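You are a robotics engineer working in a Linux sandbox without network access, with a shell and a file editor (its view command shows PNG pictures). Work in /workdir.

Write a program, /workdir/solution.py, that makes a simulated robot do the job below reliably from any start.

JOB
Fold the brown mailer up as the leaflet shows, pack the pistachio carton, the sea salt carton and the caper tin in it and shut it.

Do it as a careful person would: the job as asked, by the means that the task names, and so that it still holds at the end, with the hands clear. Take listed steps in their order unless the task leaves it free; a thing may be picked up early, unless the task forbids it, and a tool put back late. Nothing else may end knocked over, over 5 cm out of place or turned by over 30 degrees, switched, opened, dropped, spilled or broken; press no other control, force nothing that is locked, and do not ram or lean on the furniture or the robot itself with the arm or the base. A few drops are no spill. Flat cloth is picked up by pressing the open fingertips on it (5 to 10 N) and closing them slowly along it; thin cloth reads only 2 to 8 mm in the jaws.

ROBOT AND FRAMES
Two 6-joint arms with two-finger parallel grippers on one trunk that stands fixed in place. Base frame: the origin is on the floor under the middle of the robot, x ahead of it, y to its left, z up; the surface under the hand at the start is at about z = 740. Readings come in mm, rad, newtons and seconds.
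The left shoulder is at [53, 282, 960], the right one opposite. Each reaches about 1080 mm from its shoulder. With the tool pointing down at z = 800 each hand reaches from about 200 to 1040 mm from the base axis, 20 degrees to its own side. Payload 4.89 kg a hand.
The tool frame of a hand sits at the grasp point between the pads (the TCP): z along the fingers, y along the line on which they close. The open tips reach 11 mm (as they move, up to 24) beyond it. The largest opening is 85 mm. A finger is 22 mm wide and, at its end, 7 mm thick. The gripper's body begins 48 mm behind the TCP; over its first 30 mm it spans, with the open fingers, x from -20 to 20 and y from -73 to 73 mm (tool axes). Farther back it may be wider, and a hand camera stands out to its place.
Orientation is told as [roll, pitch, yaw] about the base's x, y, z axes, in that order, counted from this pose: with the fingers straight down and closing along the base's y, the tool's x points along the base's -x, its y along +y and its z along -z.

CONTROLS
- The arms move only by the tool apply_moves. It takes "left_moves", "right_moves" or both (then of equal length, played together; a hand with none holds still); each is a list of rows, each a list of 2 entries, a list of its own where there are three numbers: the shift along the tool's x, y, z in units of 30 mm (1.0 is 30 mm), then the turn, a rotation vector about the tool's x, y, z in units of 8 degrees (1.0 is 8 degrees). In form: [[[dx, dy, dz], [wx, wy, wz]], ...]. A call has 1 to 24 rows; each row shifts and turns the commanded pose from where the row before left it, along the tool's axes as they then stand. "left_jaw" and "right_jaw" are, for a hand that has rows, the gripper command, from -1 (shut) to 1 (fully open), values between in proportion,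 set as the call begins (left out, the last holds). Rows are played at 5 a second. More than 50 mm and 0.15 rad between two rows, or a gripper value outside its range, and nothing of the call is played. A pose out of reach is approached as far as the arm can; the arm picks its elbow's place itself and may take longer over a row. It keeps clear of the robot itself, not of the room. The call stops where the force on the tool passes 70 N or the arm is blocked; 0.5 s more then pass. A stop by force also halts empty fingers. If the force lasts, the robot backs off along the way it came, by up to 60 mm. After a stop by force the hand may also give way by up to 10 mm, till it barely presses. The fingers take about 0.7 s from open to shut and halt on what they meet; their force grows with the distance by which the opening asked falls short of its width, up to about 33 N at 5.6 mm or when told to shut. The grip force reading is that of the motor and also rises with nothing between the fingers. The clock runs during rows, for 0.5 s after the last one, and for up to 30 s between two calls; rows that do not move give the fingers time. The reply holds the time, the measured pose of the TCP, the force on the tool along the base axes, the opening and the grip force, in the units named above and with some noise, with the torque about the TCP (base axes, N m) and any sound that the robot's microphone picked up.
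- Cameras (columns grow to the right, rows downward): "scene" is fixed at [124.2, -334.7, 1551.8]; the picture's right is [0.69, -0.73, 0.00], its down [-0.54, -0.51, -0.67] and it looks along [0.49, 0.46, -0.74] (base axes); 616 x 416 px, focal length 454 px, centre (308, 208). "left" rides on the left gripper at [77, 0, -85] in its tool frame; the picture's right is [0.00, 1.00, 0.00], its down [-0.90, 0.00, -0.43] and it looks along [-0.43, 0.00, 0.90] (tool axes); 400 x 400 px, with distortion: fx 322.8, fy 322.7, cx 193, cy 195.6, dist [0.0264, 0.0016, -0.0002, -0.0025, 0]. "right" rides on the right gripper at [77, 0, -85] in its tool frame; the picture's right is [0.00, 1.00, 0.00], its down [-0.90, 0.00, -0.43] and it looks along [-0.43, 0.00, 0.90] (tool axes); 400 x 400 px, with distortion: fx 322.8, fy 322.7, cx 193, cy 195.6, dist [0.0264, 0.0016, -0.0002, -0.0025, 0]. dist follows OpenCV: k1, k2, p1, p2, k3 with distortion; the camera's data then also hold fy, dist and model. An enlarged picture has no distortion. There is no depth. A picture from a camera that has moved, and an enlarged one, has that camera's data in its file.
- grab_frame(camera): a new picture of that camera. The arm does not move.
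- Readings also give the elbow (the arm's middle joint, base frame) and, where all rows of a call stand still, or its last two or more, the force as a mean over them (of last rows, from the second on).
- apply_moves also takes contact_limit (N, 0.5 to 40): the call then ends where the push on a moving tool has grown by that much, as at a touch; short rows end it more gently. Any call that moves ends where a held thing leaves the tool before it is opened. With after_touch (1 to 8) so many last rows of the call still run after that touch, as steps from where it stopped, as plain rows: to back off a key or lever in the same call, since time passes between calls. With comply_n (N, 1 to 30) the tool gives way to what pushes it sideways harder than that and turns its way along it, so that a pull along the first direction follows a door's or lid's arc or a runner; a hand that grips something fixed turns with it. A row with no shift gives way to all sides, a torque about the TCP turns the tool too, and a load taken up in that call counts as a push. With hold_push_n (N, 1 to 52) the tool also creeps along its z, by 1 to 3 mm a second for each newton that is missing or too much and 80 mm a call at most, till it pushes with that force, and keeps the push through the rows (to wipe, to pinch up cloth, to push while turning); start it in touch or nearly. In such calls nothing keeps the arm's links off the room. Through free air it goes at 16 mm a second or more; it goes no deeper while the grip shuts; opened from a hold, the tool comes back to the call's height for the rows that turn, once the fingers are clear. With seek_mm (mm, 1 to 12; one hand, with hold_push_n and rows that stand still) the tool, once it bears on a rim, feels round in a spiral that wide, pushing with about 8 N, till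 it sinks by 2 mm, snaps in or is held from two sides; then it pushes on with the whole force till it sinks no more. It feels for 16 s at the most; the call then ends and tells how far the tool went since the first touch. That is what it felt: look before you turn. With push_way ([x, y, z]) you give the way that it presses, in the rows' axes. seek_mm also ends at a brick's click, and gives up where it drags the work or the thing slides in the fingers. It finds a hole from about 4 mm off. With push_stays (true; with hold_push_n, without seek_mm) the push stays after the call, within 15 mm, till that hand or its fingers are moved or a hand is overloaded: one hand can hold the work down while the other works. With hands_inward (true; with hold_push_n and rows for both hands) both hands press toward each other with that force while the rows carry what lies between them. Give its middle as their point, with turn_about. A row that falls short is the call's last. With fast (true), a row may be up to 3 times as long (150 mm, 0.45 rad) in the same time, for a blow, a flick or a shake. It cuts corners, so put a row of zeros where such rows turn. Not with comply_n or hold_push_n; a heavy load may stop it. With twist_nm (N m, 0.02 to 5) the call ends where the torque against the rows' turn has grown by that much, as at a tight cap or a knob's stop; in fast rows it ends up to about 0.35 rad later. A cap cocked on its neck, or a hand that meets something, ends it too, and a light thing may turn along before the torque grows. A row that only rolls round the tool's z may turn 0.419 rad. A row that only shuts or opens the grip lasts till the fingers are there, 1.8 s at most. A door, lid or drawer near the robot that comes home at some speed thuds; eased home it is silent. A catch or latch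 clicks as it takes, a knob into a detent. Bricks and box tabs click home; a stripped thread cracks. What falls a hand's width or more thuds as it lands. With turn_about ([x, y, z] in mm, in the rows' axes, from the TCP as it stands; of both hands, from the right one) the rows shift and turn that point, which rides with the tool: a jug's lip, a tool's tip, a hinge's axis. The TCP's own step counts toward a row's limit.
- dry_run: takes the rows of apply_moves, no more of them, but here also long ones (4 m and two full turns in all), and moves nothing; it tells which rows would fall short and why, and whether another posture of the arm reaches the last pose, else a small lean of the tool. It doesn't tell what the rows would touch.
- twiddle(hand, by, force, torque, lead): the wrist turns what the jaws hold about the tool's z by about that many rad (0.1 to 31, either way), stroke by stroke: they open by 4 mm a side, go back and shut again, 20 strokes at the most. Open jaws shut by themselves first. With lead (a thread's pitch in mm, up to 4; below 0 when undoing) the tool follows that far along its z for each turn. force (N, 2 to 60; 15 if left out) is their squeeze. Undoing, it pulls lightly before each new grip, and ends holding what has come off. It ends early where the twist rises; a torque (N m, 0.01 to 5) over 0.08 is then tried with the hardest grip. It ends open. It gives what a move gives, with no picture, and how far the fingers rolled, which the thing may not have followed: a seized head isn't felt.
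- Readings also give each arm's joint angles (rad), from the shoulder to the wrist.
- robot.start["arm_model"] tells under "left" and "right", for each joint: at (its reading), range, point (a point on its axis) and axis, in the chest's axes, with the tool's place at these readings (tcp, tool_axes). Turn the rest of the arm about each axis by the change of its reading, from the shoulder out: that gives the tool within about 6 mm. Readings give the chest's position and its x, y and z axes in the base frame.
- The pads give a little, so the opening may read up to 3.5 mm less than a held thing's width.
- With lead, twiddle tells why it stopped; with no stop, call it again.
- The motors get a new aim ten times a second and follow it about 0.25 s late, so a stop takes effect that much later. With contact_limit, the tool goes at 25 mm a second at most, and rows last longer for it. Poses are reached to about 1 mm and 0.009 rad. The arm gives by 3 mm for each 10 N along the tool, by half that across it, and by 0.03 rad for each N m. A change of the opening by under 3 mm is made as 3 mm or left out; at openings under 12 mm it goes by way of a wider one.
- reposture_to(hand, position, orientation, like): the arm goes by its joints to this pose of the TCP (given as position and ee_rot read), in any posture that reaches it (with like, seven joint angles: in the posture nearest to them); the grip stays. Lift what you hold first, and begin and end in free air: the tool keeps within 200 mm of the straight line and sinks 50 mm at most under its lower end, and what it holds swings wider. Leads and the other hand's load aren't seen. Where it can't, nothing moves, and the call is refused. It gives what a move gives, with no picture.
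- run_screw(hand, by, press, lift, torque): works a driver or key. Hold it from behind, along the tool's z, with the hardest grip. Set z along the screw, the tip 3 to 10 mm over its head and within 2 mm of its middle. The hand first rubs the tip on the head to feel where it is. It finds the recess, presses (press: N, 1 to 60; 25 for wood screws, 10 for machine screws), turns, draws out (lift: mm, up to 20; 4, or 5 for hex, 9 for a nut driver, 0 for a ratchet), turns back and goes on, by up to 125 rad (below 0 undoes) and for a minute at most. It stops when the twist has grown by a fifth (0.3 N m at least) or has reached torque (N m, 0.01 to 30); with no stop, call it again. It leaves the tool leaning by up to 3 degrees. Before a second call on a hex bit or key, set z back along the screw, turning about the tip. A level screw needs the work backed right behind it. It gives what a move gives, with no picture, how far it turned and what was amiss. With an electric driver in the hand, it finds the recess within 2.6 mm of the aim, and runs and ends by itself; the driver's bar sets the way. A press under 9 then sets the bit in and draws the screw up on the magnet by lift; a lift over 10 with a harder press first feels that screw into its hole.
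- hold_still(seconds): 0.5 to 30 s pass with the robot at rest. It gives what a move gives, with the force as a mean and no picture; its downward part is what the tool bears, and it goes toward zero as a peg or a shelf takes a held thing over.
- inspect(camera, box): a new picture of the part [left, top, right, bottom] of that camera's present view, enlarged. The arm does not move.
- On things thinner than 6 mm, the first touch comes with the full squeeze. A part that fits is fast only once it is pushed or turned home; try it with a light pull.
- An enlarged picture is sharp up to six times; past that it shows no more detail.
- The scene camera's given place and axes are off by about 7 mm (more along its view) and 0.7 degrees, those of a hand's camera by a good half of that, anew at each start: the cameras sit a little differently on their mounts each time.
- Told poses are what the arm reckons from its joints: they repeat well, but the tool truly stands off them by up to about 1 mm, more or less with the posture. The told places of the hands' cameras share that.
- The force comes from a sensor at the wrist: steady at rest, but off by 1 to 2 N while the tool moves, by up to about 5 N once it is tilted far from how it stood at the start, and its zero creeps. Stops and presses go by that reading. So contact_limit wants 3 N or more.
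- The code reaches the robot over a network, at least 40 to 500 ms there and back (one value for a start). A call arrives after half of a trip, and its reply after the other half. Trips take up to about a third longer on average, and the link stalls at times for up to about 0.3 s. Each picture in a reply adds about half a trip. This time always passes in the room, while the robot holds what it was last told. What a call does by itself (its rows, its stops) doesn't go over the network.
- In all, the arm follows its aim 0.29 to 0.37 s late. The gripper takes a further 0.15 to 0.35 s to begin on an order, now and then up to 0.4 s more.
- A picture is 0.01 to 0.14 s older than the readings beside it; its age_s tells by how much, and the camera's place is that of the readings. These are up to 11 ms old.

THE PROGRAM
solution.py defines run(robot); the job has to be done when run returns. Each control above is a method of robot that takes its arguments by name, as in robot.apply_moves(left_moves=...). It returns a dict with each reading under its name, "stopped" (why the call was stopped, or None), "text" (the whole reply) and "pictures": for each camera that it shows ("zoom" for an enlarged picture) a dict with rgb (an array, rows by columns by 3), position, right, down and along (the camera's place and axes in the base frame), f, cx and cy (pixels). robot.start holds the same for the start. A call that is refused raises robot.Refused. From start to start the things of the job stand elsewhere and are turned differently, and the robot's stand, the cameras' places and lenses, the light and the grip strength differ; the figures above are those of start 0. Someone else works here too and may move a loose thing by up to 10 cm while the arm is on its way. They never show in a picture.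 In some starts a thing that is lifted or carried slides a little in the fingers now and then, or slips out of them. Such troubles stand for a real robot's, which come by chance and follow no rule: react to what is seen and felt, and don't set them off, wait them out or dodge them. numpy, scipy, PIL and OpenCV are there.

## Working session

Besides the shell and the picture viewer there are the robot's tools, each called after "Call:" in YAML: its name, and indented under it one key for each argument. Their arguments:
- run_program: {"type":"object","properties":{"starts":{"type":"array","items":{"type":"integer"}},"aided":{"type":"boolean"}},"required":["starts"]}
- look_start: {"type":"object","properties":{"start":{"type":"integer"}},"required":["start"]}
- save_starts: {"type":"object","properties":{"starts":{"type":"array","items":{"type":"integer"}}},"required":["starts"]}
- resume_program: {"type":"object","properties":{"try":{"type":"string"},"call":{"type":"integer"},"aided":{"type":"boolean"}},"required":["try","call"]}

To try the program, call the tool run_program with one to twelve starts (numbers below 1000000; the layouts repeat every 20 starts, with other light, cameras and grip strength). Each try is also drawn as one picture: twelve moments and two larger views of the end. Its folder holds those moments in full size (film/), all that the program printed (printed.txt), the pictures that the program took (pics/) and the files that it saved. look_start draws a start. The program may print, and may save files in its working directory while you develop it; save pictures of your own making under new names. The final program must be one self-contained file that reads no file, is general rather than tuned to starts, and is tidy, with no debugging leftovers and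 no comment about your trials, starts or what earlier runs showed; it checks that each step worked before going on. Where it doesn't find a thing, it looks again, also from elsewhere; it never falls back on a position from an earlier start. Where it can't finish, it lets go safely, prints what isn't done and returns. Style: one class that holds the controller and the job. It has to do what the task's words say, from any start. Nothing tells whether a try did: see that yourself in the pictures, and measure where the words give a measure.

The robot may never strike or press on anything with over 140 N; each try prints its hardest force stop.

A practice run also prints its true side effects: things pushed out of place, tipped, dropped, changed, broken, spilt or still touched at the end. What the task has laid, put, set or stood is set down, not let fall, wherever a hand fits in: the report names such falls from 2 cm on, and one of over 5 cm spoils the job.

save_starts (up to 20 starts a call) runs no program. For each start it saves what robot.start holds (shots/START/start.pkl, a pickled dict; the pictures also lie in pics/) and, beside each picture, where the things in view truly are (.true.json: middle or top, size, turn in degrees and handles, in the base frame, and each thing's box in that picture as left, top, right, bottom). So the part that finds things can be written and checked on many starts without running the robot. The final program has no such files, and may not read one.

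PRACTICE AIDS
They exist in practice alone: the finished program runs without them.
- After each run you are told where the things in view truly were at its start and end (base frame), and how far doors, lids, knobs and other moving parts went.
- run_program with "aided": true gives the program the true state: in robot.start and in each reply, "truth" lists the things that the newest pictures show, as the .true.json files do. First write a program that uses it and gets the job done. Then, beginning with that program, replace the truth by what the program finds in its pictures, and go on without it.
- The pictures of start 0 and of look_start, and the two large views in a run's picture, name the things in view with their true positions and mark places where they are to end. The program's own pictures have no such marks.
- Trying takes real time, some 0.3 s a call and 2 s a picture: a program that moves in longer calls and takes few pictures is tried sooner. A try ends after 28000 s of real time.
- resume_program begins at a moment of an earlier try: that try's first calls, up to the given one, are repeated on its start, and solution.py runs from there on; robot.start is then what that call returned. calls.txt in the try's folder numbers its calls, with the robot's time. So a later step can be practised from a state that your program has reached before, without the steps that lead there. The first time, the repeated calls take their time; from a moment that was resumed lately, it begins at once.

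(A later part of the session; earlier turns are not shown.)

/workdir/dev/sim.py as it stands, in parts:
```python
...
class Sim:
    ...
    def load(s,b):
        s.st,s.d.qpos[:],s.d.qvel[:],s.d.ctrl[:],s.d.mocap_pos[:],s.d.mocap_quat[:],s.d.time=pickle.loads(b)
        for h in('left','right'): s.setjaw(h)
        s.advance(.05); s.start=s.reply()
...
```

```bash
cd /workdir && cat dev/sim.py && ls runs && ls runs/026_start4 runs/026_start4/pics
```

```text
"""Rough local stand-in for the robot, built from measurements; only for designing motions."""
import numpy as np, mujoco, pickle, cv2, copy
from scipy.spatial.transform import Rotation as Rot
DOWN=np.diag([-1.,1.,-1.]); T=2.6
ARM=pickle.load(open('/workdir/shots/0/start.pkl','rb'))['arm_model']; CH=np.array([0,0,960.])
def rv(a,q): return cv2.Rodrigues(np.array(a,float)*q)[0]
def fk(h,q):
    m=ARM[h]; R=np.eye(3); t=np.zeros(3); P=[];A=[]
    for i in range(7):
        p=np.array(m['point'][i])+CH; a=np.array(m['axis'][i]); P.append(R@p+t); A.append(R@a)
        if i!=2:
            Q=rv(a,q[i]-m['at'][i]); t=R@(p-Q@p)+t; R=R@Q
    return R@(np.array(m['tcp'])+CH)+t,R@np.array(m['tool_axes']).T,np.array(P),np.array(A)
def ik(h,q,p,R):
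    q=q.copy()
    for it in range(30):
        p0,R0,P,A=fk(h,q); e=np.r_[(p-p0)/300,cv2.Rodrigues(R@R0.T)[0].ravel()]
        J=np.vstack([np.cross(A,p0-P).T/300,A.T])
        if np.abs(e).max()<3e-4: break
        d=J.T@np.linalg.solve(J@J.T+1e-4*np.eye(6),e); q+=d/max(1,np.abs(d).max()/.3)
    return q,np.abs(e).max()
def caps(h,q):
    p,R,P,A=fk(h,q); n=P[1]-P[0]; n/=np.linalg.norm(n); z=R[:,2]
    el=P[3]+n*((P[1]-P[3])@n); w=(P[6]-(P[6]-P[5])@z*z); u=(w-P[5])/np.linalg.norm(w-P[5])
    return [('base',P[0]-[0,0,100],P[0]+[0,0,20],62),('sho',P[1]-100*n,P[1]+20*n,62),('up',P[1],el,52),('elb',el+10*n,el-110*n,57),('fore',P[3],P[4],42),
            ('w1',P[4]-25*n,P[4]+120*n,43),('w2',P[5]-20*u,P[5]+105*u,43),('w3',w-25*z,w+70*z,43)]
def mir(poly): return [(-x,y) for x,y in poly[::-1]]
def sym(poly): return poly+mir(poly)
def panels():
    L=[('',None,None,None,sym([(103,-63.7),(103,63.7)]),0),
       ('front wall','',(0,-64),(-1,0),sym([(101.2,-132.3),(101.2,-64.3)]),200),
       ('back wall','',(0,64),(1,0),sym([(101.2,64.3),(101.2,132.3)]),200),
       ('lid','back wall',(0,132),(1,0),sym([(93,132.3),(93,257)]),184),
       ('tuck flap','lid',(0,256.5),(1,0),sym([(87.7,257),(87.7,299),(82,311.5),(74.5,317),(66,318.5)]),175)]
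    for n,s in(('left',-1),('right',1)):
        f=(lambda p:p) if s>0 else mir
        ear=[(100.2,67.3),(157,67.3),(160.7,71),(160.7,114),(136,127.8),(100.2,130)]
        L+=[(n+' back ear','back wall',(s*99.9,98),(0,-s),f(ear),63),(n+' front ear','front wall',(s*99.9,-98),(0,-s),f([(x,-y) for x,y in ear]),63),
            (n+' lid wing','lid',(s*91.8,193),(0,-s),f([(92.1,135.3),(102.5,136.5),(114,141),(123,147.7),(133,158.5),(142.5,171.5),(151.3,186.5),(151.3,228.5),(92.1,250)]),115),
            (n+' outer wall','',(s*103.3,0),(0,-s),f([(103.6,-64),(171.2,-65.5),(171.2,65.5),(103.6,64)]),128),
            (n+' wall top',n+' outer wall',(s*171.2,0),(0,-s),f([(171.3,-61.3),(177.9,-61.3),(177.9,61.3),(171.3,61.3)]),122),
            (n+' inner wall',n+' wall top',(s*178,0),(0,-s),f([(178.1,-61.3),(244.2,-58),(244.2,58),(178.1,61.3)]),122)]
    return L
def S(v,k=1e-3): return ' '.join(f'{x*k:.6g}' for x in np.ravel(v))
def reach(g): return -32.9+np.sqrt(57.15**2-(g/2-5.5)**2)
GOODS={'pistachio carton':((95,50,22),.05),'sea salt carton':((75,45,20),.04),'caper tin':((52,52,20),.035)}
def build(mp,board,leaf,mu):
    L=panels(); assets=''
    def body(n):
        nonlocal assets
        _,par,piv,ax,poly,ln=[l for l in L if l[0]==n][0]; nm='m_'+n.replace(' ','_')
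        assets+=f'<mesh name="{nm}" vertex="{S([(x,y,z) for x,y in poly for z in(-T/2,T/2)])}"/>'
        s=f'<body name="{nm}" '+(f'pos="{S([mp[0],mp[1],740+T/2])}" euler="0 0 {mp[2]}" gravcomp=".97"><freejoint name="{nm}"/><inertial pos="0 0 0" mass=".4" diaginertia=".002 .002 .003"/>' if par is None else f'><joint name="{nm}" pos="{S([*piv,0])}" axis="{ax[0]} {ax[1]} 0" damping="{ln*2e-5}" armature="2e-5" frictionloss="{ln*2e-5}" '+('range="-120 178"' if 'top' not in n else 'range="-120 178"')+'/>')
        lo,hi=np.min(poly,0),np.max(poly,0); ty=f'type="box" pos="{S([*(lo+hi)/2,0])}" size="{S([*(hi-lo)/2,T/2])}"' if len(poly)==4 and 'inner' not in n else f'type="mesh" mesh="{nm}"'
        s+=f'<geom name="{nm}" {ty} density="180" friction="{mu[0]}" rgba=".8 .62 .38 1"/>'
        if 'inner' in n:
            for y in(-34,34): s+=f'<geom name="{nm}_tab{y}" type="box" pos="{S([(1 if "right" in n else -1)*245,y,0])}" size=".003 .013 .0013" contype="0" conaffinity="2" density="180" rgba=".6 .45 .3 1"/>'
        return s+''.join(body(l[0]) for l in L if l[1]==n)+'</body>'
    w=body(''); eq=''; act=''
    def hull(name,pts,hx): 
        nonlocal assets
        assets+=f'<mesh name="{name}" vertex="{S([(x,y,z) for y,z in pts for x in(-hx,hx)])}"/>'; return f'type="mesh" mesh="{name}"'
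    for h in('left','right'):
        G=lambda n,s,f=mu[2]:f'<geom name="{h}_{n}" {s} mass="0" contype="2" conaffinity="1" priority="1" friction="{f}" rgba="{".3 .3 .5" if h=="left" else ".5 .3 .3"} 1"/>'
        B=lambda p,z:f'type="box" pos="{S(p)}" size="{S(z)}"'
        s=f'<body name="{h}" gravcomp="1"><freejoint name="{h}"/><inertial pos="0 0 0" mass="1" diaginertia=".009 .009 .009"/>'
        s+=G('palm',hull(h+'palm',[(-17,-48),(17,-48),(40,-80),(-40,-80),(-38,-104),(38,-104)],19))+G('cyl',f'type="cylinder" pos="0 0 -.15" size=".0385 .047"')
        s+=G('block',B([-43,0,-102],[13,22,19]))+G('cam',B([81,0,-100],[13,14,13])+' euler="0 -25.6 0"')+G('stalk','type="capsule" fromto=".036 0 -.122 .072 0 -.106" size=".006"')
        for k in(-1,1):
            f='a' if k<0 else 'b'
            s+=f'<body name="{h}{f}" gravcomp="1"><inertial pos="0 0 0" mass=".08" diaginertia="1e-5 1e-5 1e-5"/><joint name="{h}{f}" type="slide" axis="0 {k} 0" damping="150" armature="1"/><joint name="{h}{f}z" type="slide" axis="0 0 1" damping="400" armature="3"/>'
            s+=G('pad'+f,hull(h+f+'p',[(0,-13.5),(0,23.7),(k*.3,24),(k*4,24),(k*4,-13.5)],10.6),mu[1])+G('tip'+f,hull(h+f+'t',[(k*.5,-13.5),(k*.5,23.8),(k*4.3,23.8),(k*7,21),(k*7,-13.5)],11))
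            s+=G('back'+f,hull(h+f+'b',[(k*5,17),(k*11,17),(k*12.5,14),(k*12.5,-15),(k*5,-15)],8))+G('knuck'+f,hull(h+f+'k',[(k*1,-14),(k*13,-14),(k*29,-20),(k*33,-26),(k*28,-32),(k*2,-26)],13.5))+'</body>'
            s+=G('link'+f,B([0,0,0],[15,7,33]))+G('inl'+f,B([0,0,0],[19,6,28]))
            act+=f'<position name="{h}{f}" joint="{h}{f}" kp="11800" forcerange="-33 33"/><position name="{h}{f}z" joint="{h}{f}z" kp="40000"/>'
        w+=s+f'</body><body name="{h}m" mocap="true"/>'
        eq+=f'<weld body1="{h}m" body2="{h}" relpose="0 0 0 1 0 0 0" solref="-1350 -130" solimp=".5 .5 .001" torquescale="2"/><joint joint1="{h}a" joint2="{h}b" solref=".004 1"/>'
        for n,a,b,r in caps(h,np.array(ARM[h]['at'])):
            w+=f'<body name="{h}A{n}" mocap="true"><geom name="{h}_{n}" type="capsule" size="{r/1e3} {np.linalg.norm(a-b)/2e3}" contype="0" conaffinity="0" rgba=".55 .7 .85 1"/></body>'
    c,s_=np.cos(np.radians(board[2])),np.sin(np.radians(board[2]))
    for (n,(sz,ms)),o in zip(GOODS.items(),(-80,0,85)):
        g=f'type="cylinder" size=".026 .01" rgba=".9 .8 .2 1"' if 'tin' in n else f'type="box" size="{S(sz,5e-4)}" rgba="{".3 .7 .2" if "pist" in n else ".2 .4 .8"} 1"'
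        w+=f'<body name="{n}" pos="{S([board[0]-s_*o,board[1]+c*o,748+sz[2]/2])}" euler="0 0 {board[2]}"><freejoint/><geom name="{n}" {g} mass="{ms}" friction="{mu[0]}"/></body>'
    return f'''<mujoco><option timestep=".002" integrator="implicitfast" cone="elliptic" impratio="10"><flag multiccd="enable"/></option><default><geom solref=".006 1" solimp=".97 .995 .001"/></default><asset>{assets}</asset><worldbody>
    <geom name="table" type="plane" pos=".62 0 .74" size=".41 .9 .01" friction="{mu[0]}" rgba=".9 .9 .9 1"/><geom name="beam" type="box" pos=".06 0 .765" size=".1 .56 .032" rgba=".3 .3 .3 1"/>
    <geom name="board" type="box" pos="{S([board[0],board[1],744])}" euler="0 0 {board[2]}" size=".07 .13 .004" rgba=".7 .2 .2 1" friction=".4"/>
    <body pos="{S([leaf[0],leaf[1],740])}" euler="0 0 {leaf[2]}"><geom name="leaflet" type="box" pos="0 -.02 .133" euler="-30 0 0" size=".21 .003 .153" rgba="1 1 .9 1"/></body>
    {w}</worldbody><equality>{eq}</equality><actuator>{act}</actuator></mujoco>'''
class Sim:
    class Refused(Exception): pass
    def __init__(s,mp=(430,280,-90),board=(524,-150,-117),leaf=(860,270,-95),mu=(.39,.65,.42),stiff=1.,keep=.585,seed=0,noise=.5):
        s.m=m=mujoco.MjModel.from_xml_string(build(mp,board,leaf,mu)); s.d=d=mujoco.MjData(m); s.keep=keep; s.stiff=stiff; s.noise=noise
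        L=[l for l in panels() if l[1] is not None]; s.names=[l[0] for l in L]; s.len=np.array([l[5] for l in L])
        s.j=np.array([m.joint('m_'+n.replace(' ','_')).id for n in s.names]); s.qa=m.jnt_qposadr[s.j]
        s.st=st=dict(rest=np.zeros(len(L)),mx=np.zeros(len(L)),q={},cmd={},jaw={},jt={},lock={'left':0,'right':0},calls=0,off={},rng=np.random.default_rng(seed),extra=0.)
        for h in('left','right'):
            st['q'][h]=np.array(ARM[h]['at']); p,R,_,_=fk(h,st['q'][h]); R=DOWN.copy(); st['cmd'][h]=(p,R); st['jaw'][h]=st['jt'][h]=85.; st['off'][h]=np.zeros(3)
            d.joint(h).qpos=np.r_[p/1e3,Rot.from_matrix(R).as_quat(scalar_first=True)]; s.setm(h,p,R); s.setjaw(h)
            for f in 'ab': d.joint(h+f).qpos=.0425; d.joint(h+f+'z').qpos=(reach(85)-24)/1e3
        s.gn=[m.geom(i).name for i in range(m.ngeom)]; s.near={}; s.touch={}; s.film=[]; s.filming=0; s.fmax={'left':0,'right':0}; s.rows=0
        ids=lambda h,ns:[m.geom(h+'_'+n).id for n in ns]
        hand=['palm','cyl','block','cam','linka','linkb','knucka','knuckb','tipa','tipb']; arm=['fore','w1','w2','w3']; s.pairs=[]
        for a in ids('left',hand+arm+['up','sho','elb']):
            for b in ids('right',hand+arm+['up','elb']): s.pairs.append(('LR',a,b))
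        for h in('left','right'):
            for a in ids(h,['cyl','block','cam','w1','w2','w3','linka','linkb']):
                for b in ids(h,['base','sho','up'])+[m.geom('beam').id]: s.pairs.append((h[0]+'body',a,b))
                for b in ['table','leaflet']+list(GOODS): s.pairs.append((h[0]+b[:5],a,m.geom(b).id))
            for a in ids(h,['cam','block','cyl']): s.pairs.append((h[0]+'self',a,m.geom(h+'_fore').id))
            for a in ids(h,arm+['cam','block','cyl']):
                for b in range(m.ngeom):
                    if s.gn[b].startswith('m_'): s.pairs.append((h[0]+'card',a,b))
        m.bvh_aabb[:,3:]+=.25
        s.advance(.2); s.arms(); s.start=s.reply()
    def save(s): return pickle.dumps((s.st,s.d.qpos,s.d.qvel,s.d.ctrl,s.d.mocap_pos,s.d.mocap_quat,s.d.time))
    def load(s,b):
        s.st,s.d.qpos[:],s.d.qvel[:],s.d.ctrl[:],s.d.mocap_pos[:],s.d.mocap_quat[:],s.d.time=pickle.loads(b)
        for h in('left','right'): s.setjaw(h)
        s.advance(.05); s.start=s.reply()
    def setm(s,h,p,R):
        i=s.m.body(h+'m').mocapid[0]; s.d.mocap_pos[i]=p/1e3; q=np.zeros(4); mujoco.mju_mat2Quat(q,np.ascontiguousarray(R).ravel()); s.d.mocap_quat[i]=q
    def setjaw(s,h):
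        g=s.st['jaw'][h]; ga=max(g,s.gap(h)) if s.d.time else g; dz=reach(max(ga,0))-24
        for f,k in(('a',-1),('b',1)):
            s.d.actuator(h+f).ctrl=g/2e3; s.d.actuator(h+f+'z').ctrl=dz/1e3; u=max(ga,0)/85
            for n,a,b in(('link',(ga/2+25,-25+dz),(55+14*u-8*u*u,-63-23*u)),('inl',(ga/2+7.5,-19+dz),(13,-76))):
                G=s.m.geom(h+'_'+n+f); G.pos=[0,k*(a[0]+b[0])/2e3,(a[1]+b[1])/2e3]; an=-k*np.arctan2(a[0]-b[0],a[1]-b[1]); G.quat=[np.cos(an/2),np.sin(an/2),0,0]; s.m.geom_sameframe[G.id]=0
        s.m.opt.disableflags|=int(mujoco.mjtDisableBit.mjDSBL_MIDPHASE)
    def gap(s,h): return float(s.d.joint(h+'a').qpos[0]+s.d.joint(h+'b').qpos[0])*1e3
    def crease(s,dt):
        st=s.st; th=np.degrees(s.d.qpos[s.qa]); st['mx']=mx=np.maximum(st['mx'],np.abs(th)); band=12.8+(1-s.keep)*np.maximum(mx-12.8,0)
        r=np.clip(st['rest'],th-band,th+band); e=th-r; r+=np.sign(e)*np.maximum(np.abs(e)-.8*band,0)*dt/16; st['rest']=r
        k=s.stiff*s.len/200*(.18+.09*np.exp(-np.maximum(mx-13,0)/30))/np.radians(band); r=r.copy()
        for h,sg in(('left',-1),('right',1)):
            if not st['lock'][h]:
                b=s.d.body(f'm_{h}_inner_wall'); B=s.d.body('m_'); p=B.xmat.reshape(3,3).T@(b.xpos+b.xmat.reshape(3,3)@[sg*.2465,0,0]-B.xpos)*1e3
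                if abs(sg*p[0]-97.3)<1.8 and p[2]<2: st['lock'][h]=1; print('   click',h)
            else:
                for n in(' outer wall',' wall top',' inner wall'): i=s.names.index(h+n); k[i]=5; r[i]=90
        s.m.jnt_stiffness[s.j]=k; s.m.qpos_spring[s.qa]=np.radians(r)
    def advance(s,t,paths=None):
        n=int(round(t/.01)); st=s.st
        for i in range(n):
            for h in('left','right'):
                if paths and h in paths:
                    p,R,q,w=paths[h]; u=(i+1)/n; s.setm(h,p+(q-p)*u,R@rv(w,u))
                if st['jaw'][h]!=st['jt'][h]: st['jaw'][h]+=np.clip(st['jt'][h]-st['jaw'][h],-1.2,1.2); s.setjaw(h)
            s.crease(.01); mujoco.mj_step(s.m,s.d,5)
    def force(s,h):
        F=np.zeros(3); f=np.zeros(6)
        for i,c in enumerate(s.d.contact):
            a,b=s.gn[c.geom1],s.gn[c.geom2]
            for x,y,sg in((a,b,-1),(b,a,1)):
                if x.startswith(h+'_'):
                    mujoco.mj_contactForce(s.m,s.d,i,f); F+=sg*c.frame.reshape(3,3).T@f[:3]
                    if f[0]>.05: k=x[0]+'.'+x.split('_')[1].rstrip('ab')+'>'+y.replace('m_','').replace('left','L').replace('right','R'); s.touch[k]=max(s.touch.get(k,0),f[0])
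        return F
    def pull(s,h): return (s.d.body(h).xpos-s.d.body(h+'m').xpos)*1e3/.38
    def arms(s):
        for h in('left','right'):
            q0=s.st['q'][h]; q,e=ik(h,q0,*s.st['cmd'][h]); s.st['q'][h]=q; lo,hi=np.array(ARM[h]['range']).T; mg=np.minimum(q-lo,hi-q); mg[2]=9
            for k,v,w in((h[0]+'lim',np.degrees(mg.min()),f'j{mg.argmin()}'),(h[0]+'sing',np.degrees(np.arcsin(abs(np.sin(q[5])))),''),(h[0]+'IK',-e*300 if e>1e-3 else 99,'')):
                if v<s.near.get(k,(1e9,))[0]: s.near[k]=(v,w,s.st['calls'])
            for n,a,b,r in caps(h,q):
                i=s.m.body(h+'A'+n).mocapid[0]; s.d.mocap_pos[i]=(a+b)/2e3; Q=np.zeros(4); mujoco.mju_quatZ2Vec(Q,b-a); s.d.mocap_quat[i]=Q
            s.force(h); s.fmax[h]=max(s.fmax[h],np.linalg.norm(s.force(h)))
        mujoco.mj_kinematics(s.m,s.d)
        for k,a,b in s.pairs:
            if s.m.geom_rbound[b] and np.linalg.norm(s.d.geom_xpos[a]-s.d.geom_xpos[b])>s.m.geom_rbound[a]+s.m.geom_rbound[b]+.06: continue
            v=mujoco.mj_geomDistance(s.m,s.d,a,b,.06,None)*1e3
            if v<s.near.get(k,(1e9,))[0] and v!=0: s.near[k]=(v,s.gn[a].split('_')[-1]+'/'+s.gn[b].split('_',1)[-1],s.st['calls'])
    def apply_moves(s,left_moves=None,right_moves=None,left_jaw=None,right_jaw=None,fast=False):
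        st=s.st; st['calls']+=1; mv={h:r for h,r in(('left',left_moves),('right',right_moves)) if r}; n=len(next(iter(mv.values()))); assert n<=24
        for h,j in(('left',left_jaw),('right',right_jaw)):
            if j is not None: assert -1<=j<=1 and h in mv; st['jt'][h]=(j+1)*42.5 if j>-1 else (-3. if s.gap(h)>-9 else 0)
        for i in range(n):
            paths={}
            for h,rows in mv.items():
                p,R=st['cmd'][h]; dp=np.array(rows[i][0])*30; w=np.radians(np.array(rows[i][1])*8); k=3 if fast else 1
                assert np.linalg.norm(dp)<=50*k and np.linalg.norm(w)<=.15*k
                st['cmd'][h]=(p+R@dp,R@rv(w,1)); o=st['off'][h]
                if np.linalg.norm(dp)>1: st['off'][h]=.9*o+.44*s.noise*st['rng'].normal(size=3)*[1,1,.5]
                paths[h]=(p+o,R,p+R@dp+st['off'][h],w)
            s.advance(.2,paths); s.arms(); s.rows+=1
            if s.filming and s.rows%s.filming==0: s.shot()
        s.advance(.4); st['extra']+=.6; return s.reply()
    def hold_still(s,seconds):
        s.st['calls']+=1; s.advance(.3); s.st['extra']+=seconds+.3
        for i in range(int(seconds*4)): s.crease(.25)
        return s.reply()
    def truth(s):
        def X(b): b=s.d.body(b); M=np.eye(4); M[:3,:3]=b.xmat.reshape(3,3); M[:3,3]=b.xpos*1e3; return M
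        return X('m_'),dict(zip(s.names,np.degrees(s.d.qpos[s.qa]))),{n:X(n) for n in GOODS}
    def reply(s):
        r={'stopped':None,'text':'','time_s':round(s.d.time+s.st['extra'],1),'pictures':{},'arm_model':ARM,'chest position':CH.tolist(),'chest axes':np.eye(3).tolist()}
        for h in('left','right'):
            b=s.d.body(h); r[h+'_position']=(b.xpos*1e3).tolist(); r[h+'_ee_rot']=Rot.from_matrix(b.xmat.reshape(3,3)@DOWN).as_euler('xyz').tolist()
            r[h+'_wrist_force']=s.pull(h).tolist(); r[h+'_finger_gap']=max(0,s.gap(h)); r[h+'_joint angles']=s.st['q'][h].tolist()
        return r
    def report(s,tag=''):
        M,a,_=s.truth(); e=Rot.from_matrix(M[:3,:3]).as_euler('xyz',degrees=True)
        ab=lambda n:''.join(w[0] for w in n.split()) if n!='lid' else n
        old=getattr(s,'olda',{}); s.olda={n:(v if abs(v-old.get(n,0))>1.5 else old.get(n,0)) for n,v in a.items()}; mm=np.r_[M[:3,3],e]; om=getattr(s,'oldm',mm*0); mv=np.abs(mm-om).max()>.8
        if mv: s.oldm=mm
        lim=lambda k:45 if 'body' in k else 25 if k=='LR' else 12
        print(f"{tag} t={s.reply()['time_s']:.0f} #{s.st['calls']}",f'M={mm}' if mv else '',' '.join(f'{ab(n)}={v:.0f}({x:.0f})' for (n,v),x in zip(a.items(),s.st['mx']) if abs(v-old.get(n,0))>1.5),'Fmax',[round(float(v)) for v in s.fmax.values()],
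          ' '.join(f'{k}={v[0]:.0f}[{v[1]}@{v[2]}]' for k,v in sorted(s.near.items()) if v[0]<lim(k)),
          ' '.join(f'{k}:{v:.0f}' for k,v in s.touch.items() if k[2:5] not in('pad','tip','bac'))); s.near={}; s.touch={}; s.fmax={'left':0,'right':0}
    view=((0,0,70),-60,30,330)
    def shot(s,view=None,W=330,H=270,tag=''):
        c,az,el,span=view or s.view; M=s.truth()[0]; yaw=np.arctan2(M[1,0],M[0,0]); Rz=rv([0,0,1],yaw); c=(M[:3,3]+Rz@np.array(c))/1e3; az,el=np.radians([az,el])
        f=-Rz@np.array([np.cos(az)*np.cos(el),np.sin(az)*np.cos(el),np.sin(el)]); r=np.cross(f,[0,0,1]); r/=np.linalg.norm(r); dn=np.cross(f,r); D=2.5
        u,v=np.meshgrid(np.arange(W)-W/2,np.arange(H)-H/2); k=span/1e3/W/D; V=f+u[...,None]*k*r+v[...,None]*k*dn
        for i,n in enumerate(s.gn): s.m.geom_group[i]=1 if span<800 and (n in('beam','leaflet') or n.split('_')[-1] in('base','sho','up','elb','fore','w1','w2')) else 0
        g=np.zeros(W*H,'i4'); t=np.zeros(W*H); N=np.zeros(W*H*3)
        mujoco.mj_multiRay(s.m,s.d,c-f*D,V.ravel(),np.array([1,0,0,0,0,0],'u1'),1,-1,g,t,N,W*H,10.)
        N=N.reshape(-1,3); l=-f+[0,0,.8]+.5*r; l/=np.linalg.norm(l); im=(s.m.geom_rgba[g,:3]*(.45+.55*np.abs(N@l))[:,None]); im[g<0]=1; im=im.reshape(H,W,3); g=g.reshape(H,W)
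        im[1:][g[1:]!=g[:-1]]*=.55; im[:,1:][g[:,1:]!=g[:,:-1]]*=.55; im=np.ascontiguousarray((im[...,::-1]*255).astype('u1'))
        cv2.putText(im,f"{s.st['calls']} {tag}",(3,12),0,.4,(0,0,200)); s.film.append(im)
    def write(s,f='/workdir/tmp/a.png',cols=4,most=12):
        F=s.film
        if len(F)>most: F=[F[int(round(i))] for i in np.linspace(0,len(F)-1,most)]
        if not F: return
        cols=min(cols,len(F)); F=F+[F[0]*0]*(-len(F)%cols); cv2.imwrite(f,np.vstack([np.hstack(F[i:i+cols]) for i in range(0,len(F),cols)]))
002_start14
003_start11
004_start11
005_start11
006_start8
007_start8
008_start8
009_start8
010_start8
011_start8
012_start8
013_start8
014_start8
015_start8
016_start8
017_start8
018_start8
019_start3
019_start8
020_start8
021_start8
022_start8
023_start8
024_start8
025_start8
026_start11
026_start16
026_start2
026_start4
026_start7
runs/026_start4:
calls.txt
film
film.png
pics
printed.txt
solution.py
views.pkl

runs/026_start4/pics:
000_left.json
000_left.png
000_right.json
000_right.png
000_scene.json
000_scene.png
002_left.json
002_left.png
003_right.json
003_right.png
006_left.json
006_left.png
007_right.json
007_right.png
009_left.json
009_left.png
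010_right.json
010_right.png
013_left.json
013_left.png
014_right.json
014_right.png
017_left.json
017_left.png
018_right.json
018_right.png
020_left.json
020_left.png
021_right.json
021_right.png
023_left.json
023_left.png
024_right.json
024_right.png
```

View /workdir/start0/pics/000_scene.png

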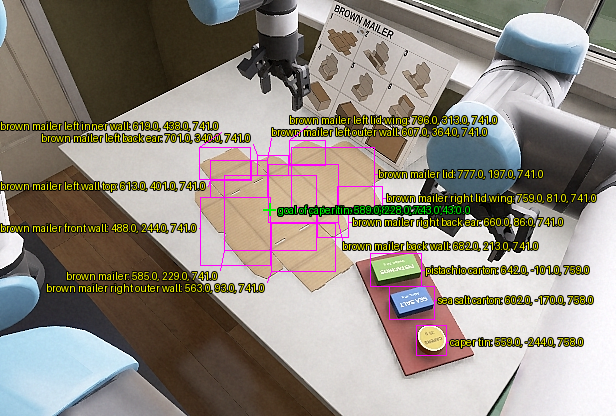

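```bash
cd /workdir && cat > tmp/v.py <<'E'
import pickle,cv2,numpy as np
rows=[]
for s in (16,7,2,11,4):
    V=pickle.load(open(f'runs/026_start{s}/views.pkl','rb'))
    print(s,[v[0] for v in V])
    ims=[V[0][1]['left'],V[0][1]['right'],V[2][1]['left'],V[2][1]['right'],V[3][1]['right']]
    rows.append(np.hstack([cv2.resize(np.asarray(p['rgb'])[...,::-1],(300,300),interpolation=cv2.INTER_AREA) for p in ims]))
print({k:(v if k!='rgb' else np.asarray(v).shape) for k,v in V[0][1]['left'].items()})
cv2.imwrite('tmp/a.png',np.vstack(rows))
S=pickle.load(open('shots/0/start.pkl','rb')); print({k:(v if k!='rgb' else np.asarray(v).shape) for k,v in S['pictures']['scene'].items()})
print(V[0][3].keys()); print(V[0][3]['']); print(V[0][3]['lid'])
E
python3 tmp/v.py; tail -30 runs/026_start4/solution.py
```

```text
16 ['look', 'look', 'look', 'goods']
7 ['look', 'look', 'look', 'goods', 'pistachio carton', 'sea salt carton']
2 ['look', 'look', 'look', 'goods', 'pistachio carton', 'sea salt carton']
11 ['look', 'look', 'look', 'goods', 'pistachio carton', 'sea salt carton']
4 ['look', 'look', 'look', 'goods', 'pistachio carton', 'sea salt carton', 'caper tin']
{'position': array([ 521. ,  427.9, 1160.9]), 'right': array([ 1.0e+00, -8.0e-04,  1.9e-03]), 'down': array([-0.0015, -0.9009,  0.4339]), 'along': array([ 0.0013, -0.4339, -0.9009]), 'f': 322.8, 'cx': 193.0, 'cy': 195.6, 'fy': 322.7, 'dist': array([ 0.0264,  0.0016, -0.0002, -0.0025,  0.    ]), 'model': 'radial', 'age_s': 0.047, 'rgb': (400, 400, 3)}
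{'position': array([ 124.2, -334.7, 1551.8]), 'right': array([ 0.6856, -0.728 ,  0.    ]), 'down': array([-0.5406, -0.5091, -0.6698]), 'along': array([ 0.4876,  0.4592, -0.7426]), 'f': 454.4, 'cx': 308.0, 'cy': 208.0, 'age_s': 0.074, 'rgb': (416, 616, 3)}
dict_keys(['', 'pistachio carton', 'inside', 'sea salt carton', 'caper tin', 'front wall', 'left front ear', 'red parts board', 'right front ear', 'left outer wall', 'mailer leaflet', 'left wall top', 'right outer wall', 'left inner wall', 'back wall', 'left back ear', 'left lid wing', 'lid', 'right wall top', 'right inner wall'])
{'name': 'brown mailer', 'centre': [471.0, 173.0, 741.0], 'size': [206.0, 128.0, 3.0], 'yaw': 128.0, 'tilt': 0, 'foot_top_z': [740.0, 743.0]}
{'name': 'brown mailer lid', 'centre': [318.0, 54.0, 741.0], 'moves': 'turns', 'axis': [-0.61, 0.79, 0.0], 'pivot': [367.0, 92.0, 741.0], 'now': -0.0, 'shut_open': [90.0, 0.0]}
class Aided(Noted):
    def good(s,n): t=s.robot.all[n]; return (*t["centre"][:2],t["yaw"])
    def locate(s): s.frame=s.robot.frame(); s.angles={n:t['now'] for n,t in s.robot.cur.items() if 'now' in t}
def run(robot):
    p=Aided(Spy(robot))
    if RESUME: p.robot.n=RESUME[0]; p.__dict__.update(pickle.loads(RESUME[1]))
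    try: job(p)
    except Exception:
        import traceback; print(traceback.format_exc()[-900:])
    print(' '*3000)
def job(p):
    I=shift(z=740); D=[]
    def grab(tag):
        pics=dict(p.state['pictures']); print(tag,list(pics),end='; ')
        for h in HANDS:
            if h not in pics: pics.update(p.robot.grab_frame(camera=h)['pictures'])
        D.append((tag,{h:pics[h] for h in HANDS},{h:p.measured(h) for h in HANDS},dict(p.robot.all))); pickle.dump(D,open('views.pkl','wb'))
    def look(x,y,turned=0):
        f=shift(x,y,740)@turn(z=-90)
        p.move({h:p.pose((SIDE[h]*130,0,325),spin=SIDE[h]*(90-turned),gap=85,frame=f) for h in HANDS}); grab('look')
    look(520,220); p.locate(); c=carry(p.frame,(0,60,0)); look(max(c[0],440),c[1]); look(max(c[0]-80,430),c[1],90)
    b=p.robot.all.get('red parts board')
    p.move({'right':p.pose((470,-180,345),(15,0),-90,85,frame=I)}); grab('goods')
    for n in('pistachio carton','sea salt carton','caper tin'):
        if n in p.robot.all:
            x,y,_=p.good(n); p.move({'right':p.pose((max(x+25,400),y,150),(0,0),90 if x<450 else 89,85,frame=I)}); grab(n)
    if p.robot.all['brown mailer']['centre'][0]<435 and p.robot.all['brown mailer']['centre'][1]<135:
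        for yaw,lean in((-174,0),(-174,8),(-174,20),(-174,30),(6,8)):
            g=p.pose((0,0,4),(0,-lean),gap=50,frame=shift(285,-318,748)@turn(z=yaw)); P=[p.aim['right'],shift(z=100)@g,g]
            print(yaw,lean,p.robot.dry_run(right_moves=[[(d/30).tolist(),(w/8).tolist()] for d,w in map(step_between,P,P[1:])])['text'][:260])
```

View /workdir/tmp/a.png

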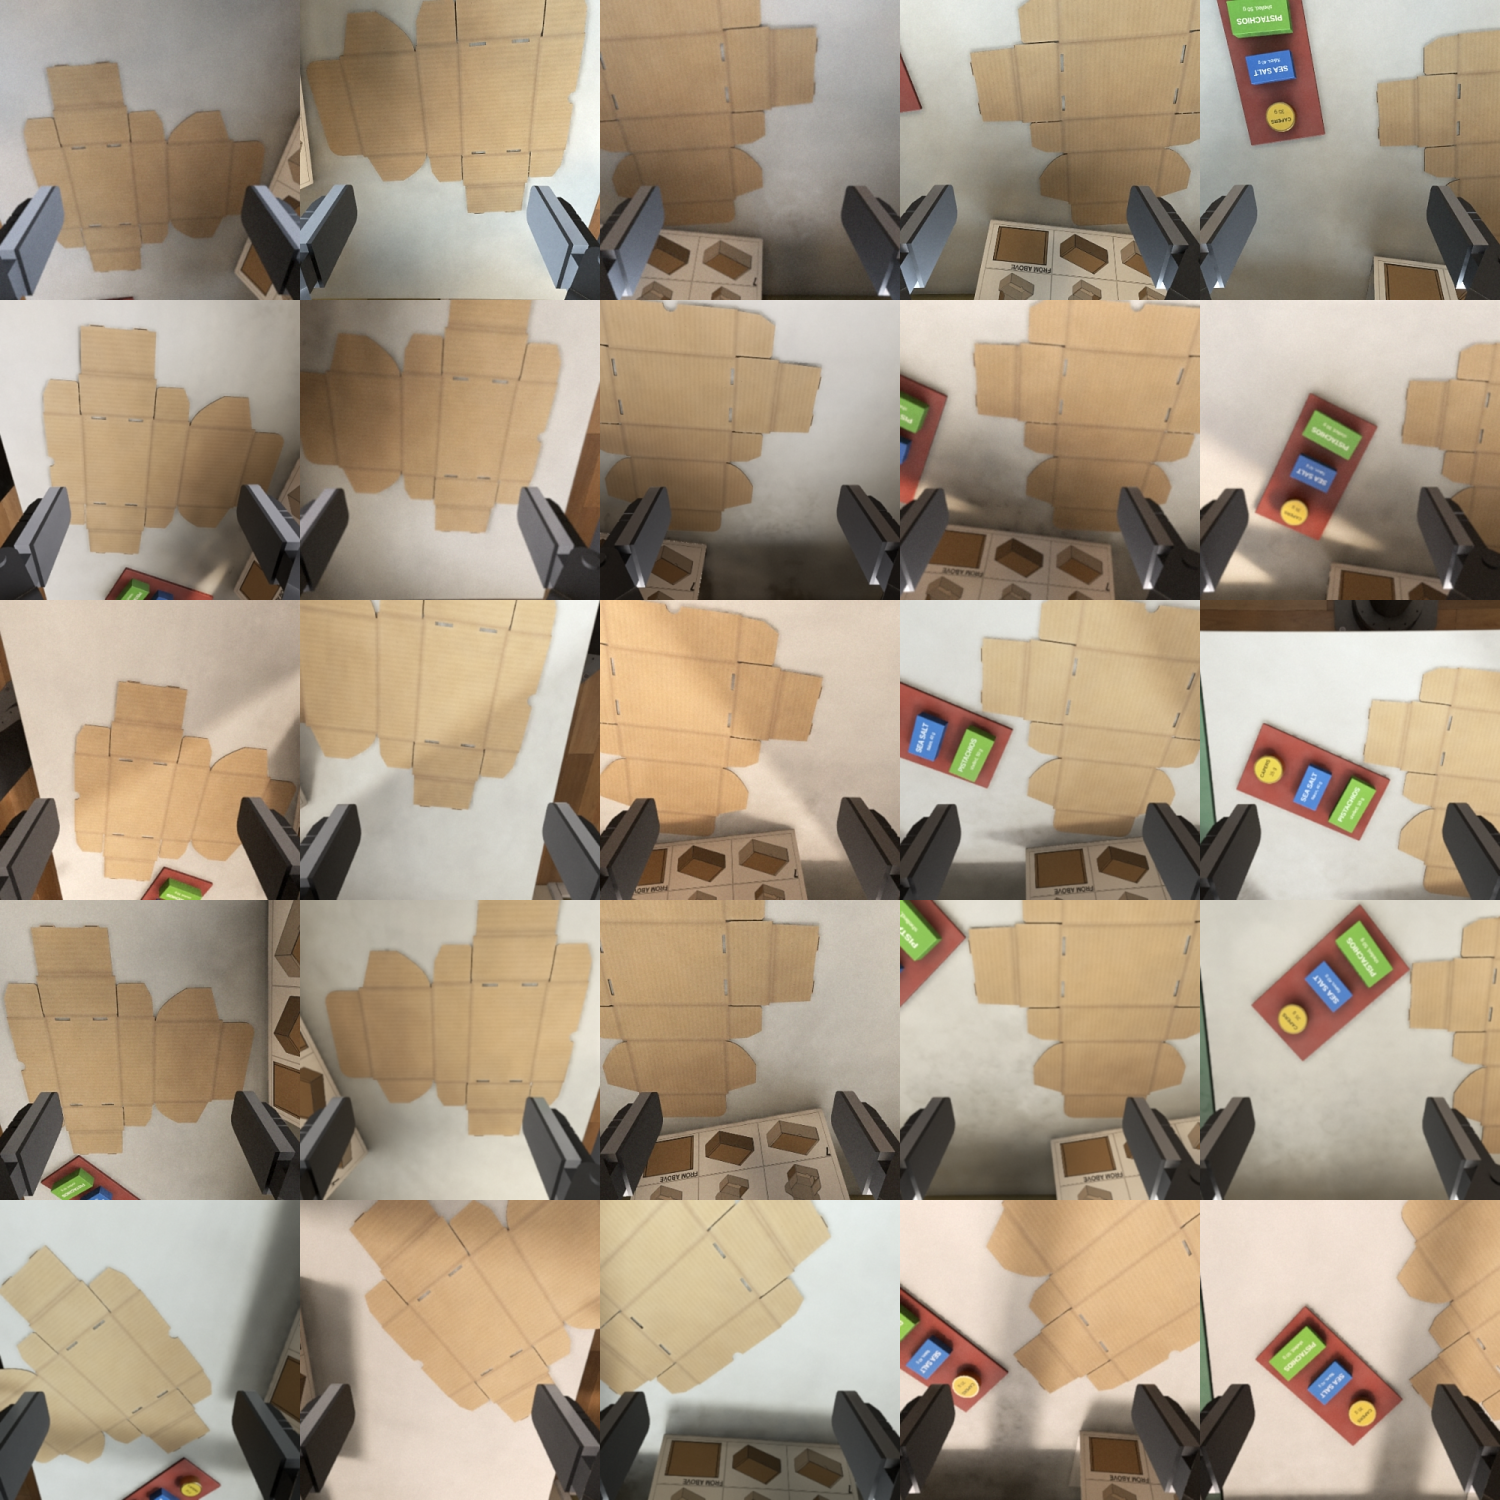

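```bash
cd /workdir && cat > tmp/v.py <<'E'
import pickle,cv2,numpy as np
rows=[]
for s in (16,7,2,11,4):
    V=pickle.load(open(f'runs/026_start{s}/views.pkl','rb'))
    print(s,[[ (v[3][n]['centre'][:2]) for n in ('','pistachio carton','sea salt carton','caper tin') if n in v[3]] for v in (V[0],V[-1])])
    ims=[V[0][1]['left'],V[2][1]['left'],V[0][1]['right'],V[2][1]['right'],V[3][1]['right'],V[-1][1]['right']]
    o=[];t=[]
    for p in ims:
        a=cv2.GaussianBlur(np.asarray(p['rgb']).astype('f4'),(0,0),1)+4
        y=np.log(a[...,1]/a[...,2]); r=np.log(a[...,0]/a[...,1])
        ok=(a[...,1]>50); ok[240:]=0
        th,_=cv2.threshold(np.clip(y[ok]*255+64,0,255).astype('u1'),0,1,cv2.THRESH_OTSU); th=(th-64)/255
        lo=ok&(y<th); hi=ok&(y>th)
        t.append('%.2f,%.2f>%.2f,%.2f'%(np.median(y[lo]),np.median(r[lo]),np.median(y[hi]),np.median(r[hi])))
        o.append(cv2.resize(cv2.applyColorMap(np.clip((y-np.median(y[lo]))*400+50,0,255).astype('u1'),cv2.COLORMAP_TURBO),(220,220),interpolation=cv2.INTER_AREA))
    print('   ',*t)
    rows.append(np.hstack(o))
cv2.imwrite('tmp/a.png',np.vstack(rows))
E
python3 tmp/v.py
```

```text
16 [[[429.0, 128.0], [285.0, -318.0], [364.0, -305.0], [448.0, -292.0]], [[429.0, 128.0], [285.0, -318.0], [364.0, -305.0], [448.0, -292.0]]]
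    0.03,0.02>0.26,0.18 0.02,0.02>0.26,0.18 0.09,0.03>0.27,0.16 0.06,0.01>0.27,0.15 0.04,-0.00>0.26,0.14 0.04,-0.00>0.26,0.14
7 [[[459.0, 185.0], [478.0, -195.0], [550.0, -231.0], [626.0, -269.0]], [[459.0, 185.0], [478.0, -195.0], [550.0, -231.0], [626.0, -269.0]]]
    0.04,0.02>0.26,0.16 0.03,0.02>0.27,0.17 0.07,0.05>0.30,0.20 0.07,0.05>0.29,0.18 0.05,0.04>0.29,0.19 0.12,0.10>1.00,0.19
2 [[[501.0, 102.0], [604.0, -171.0], [571.0, -243.0], [535.0, -321.0]], [[501.0, 102.0], [604.0, -171.0], [571.0, -243.0], [535.0, -321.0]]]
    0.10,0.08>0.32,0.23 0.10,0.08>0.31,0.21 0.04,0.01>0.26,0.15 0.03,0.00>0.25,0.13 0.03,-0.00>0.24,0.12 0.05,0.02>0.89,-0.32
11 [[[406.0, 187.0], [340.0, -145.0], [392.0, -206.0], [447.0, -271.0]], [[406.0, 187.0], [340.0, -145.0], [392.0, -206.0], [447.0, -271.0]]]
    0.09,0.05>0.30,0.19 0.07,0.04>0.30,0.18 0.08,0.03>0.30,0.17 0.07,0.03>0.30,0.16 0.07,0.03>0.29,0.16 0.08,0.03>0.82,0.15
4 [[[471.0, 173.0], [517.0, -265.0], [573.0, -208.0], [632.0, -147.0]], [[471.0, 173.0], [517.0, -265.0], [573.0, -208.0], [632.0, -147.0]]]
    0.02,-0.02>0.22,0.09 0.02,-0.02>0.23,0.09 0.09,0.08>0.28,0.19 0.07,0.07>0.28,0.19 0.07,0.07>0.30,0.20 0.10,0.08>0.98,0.18
```

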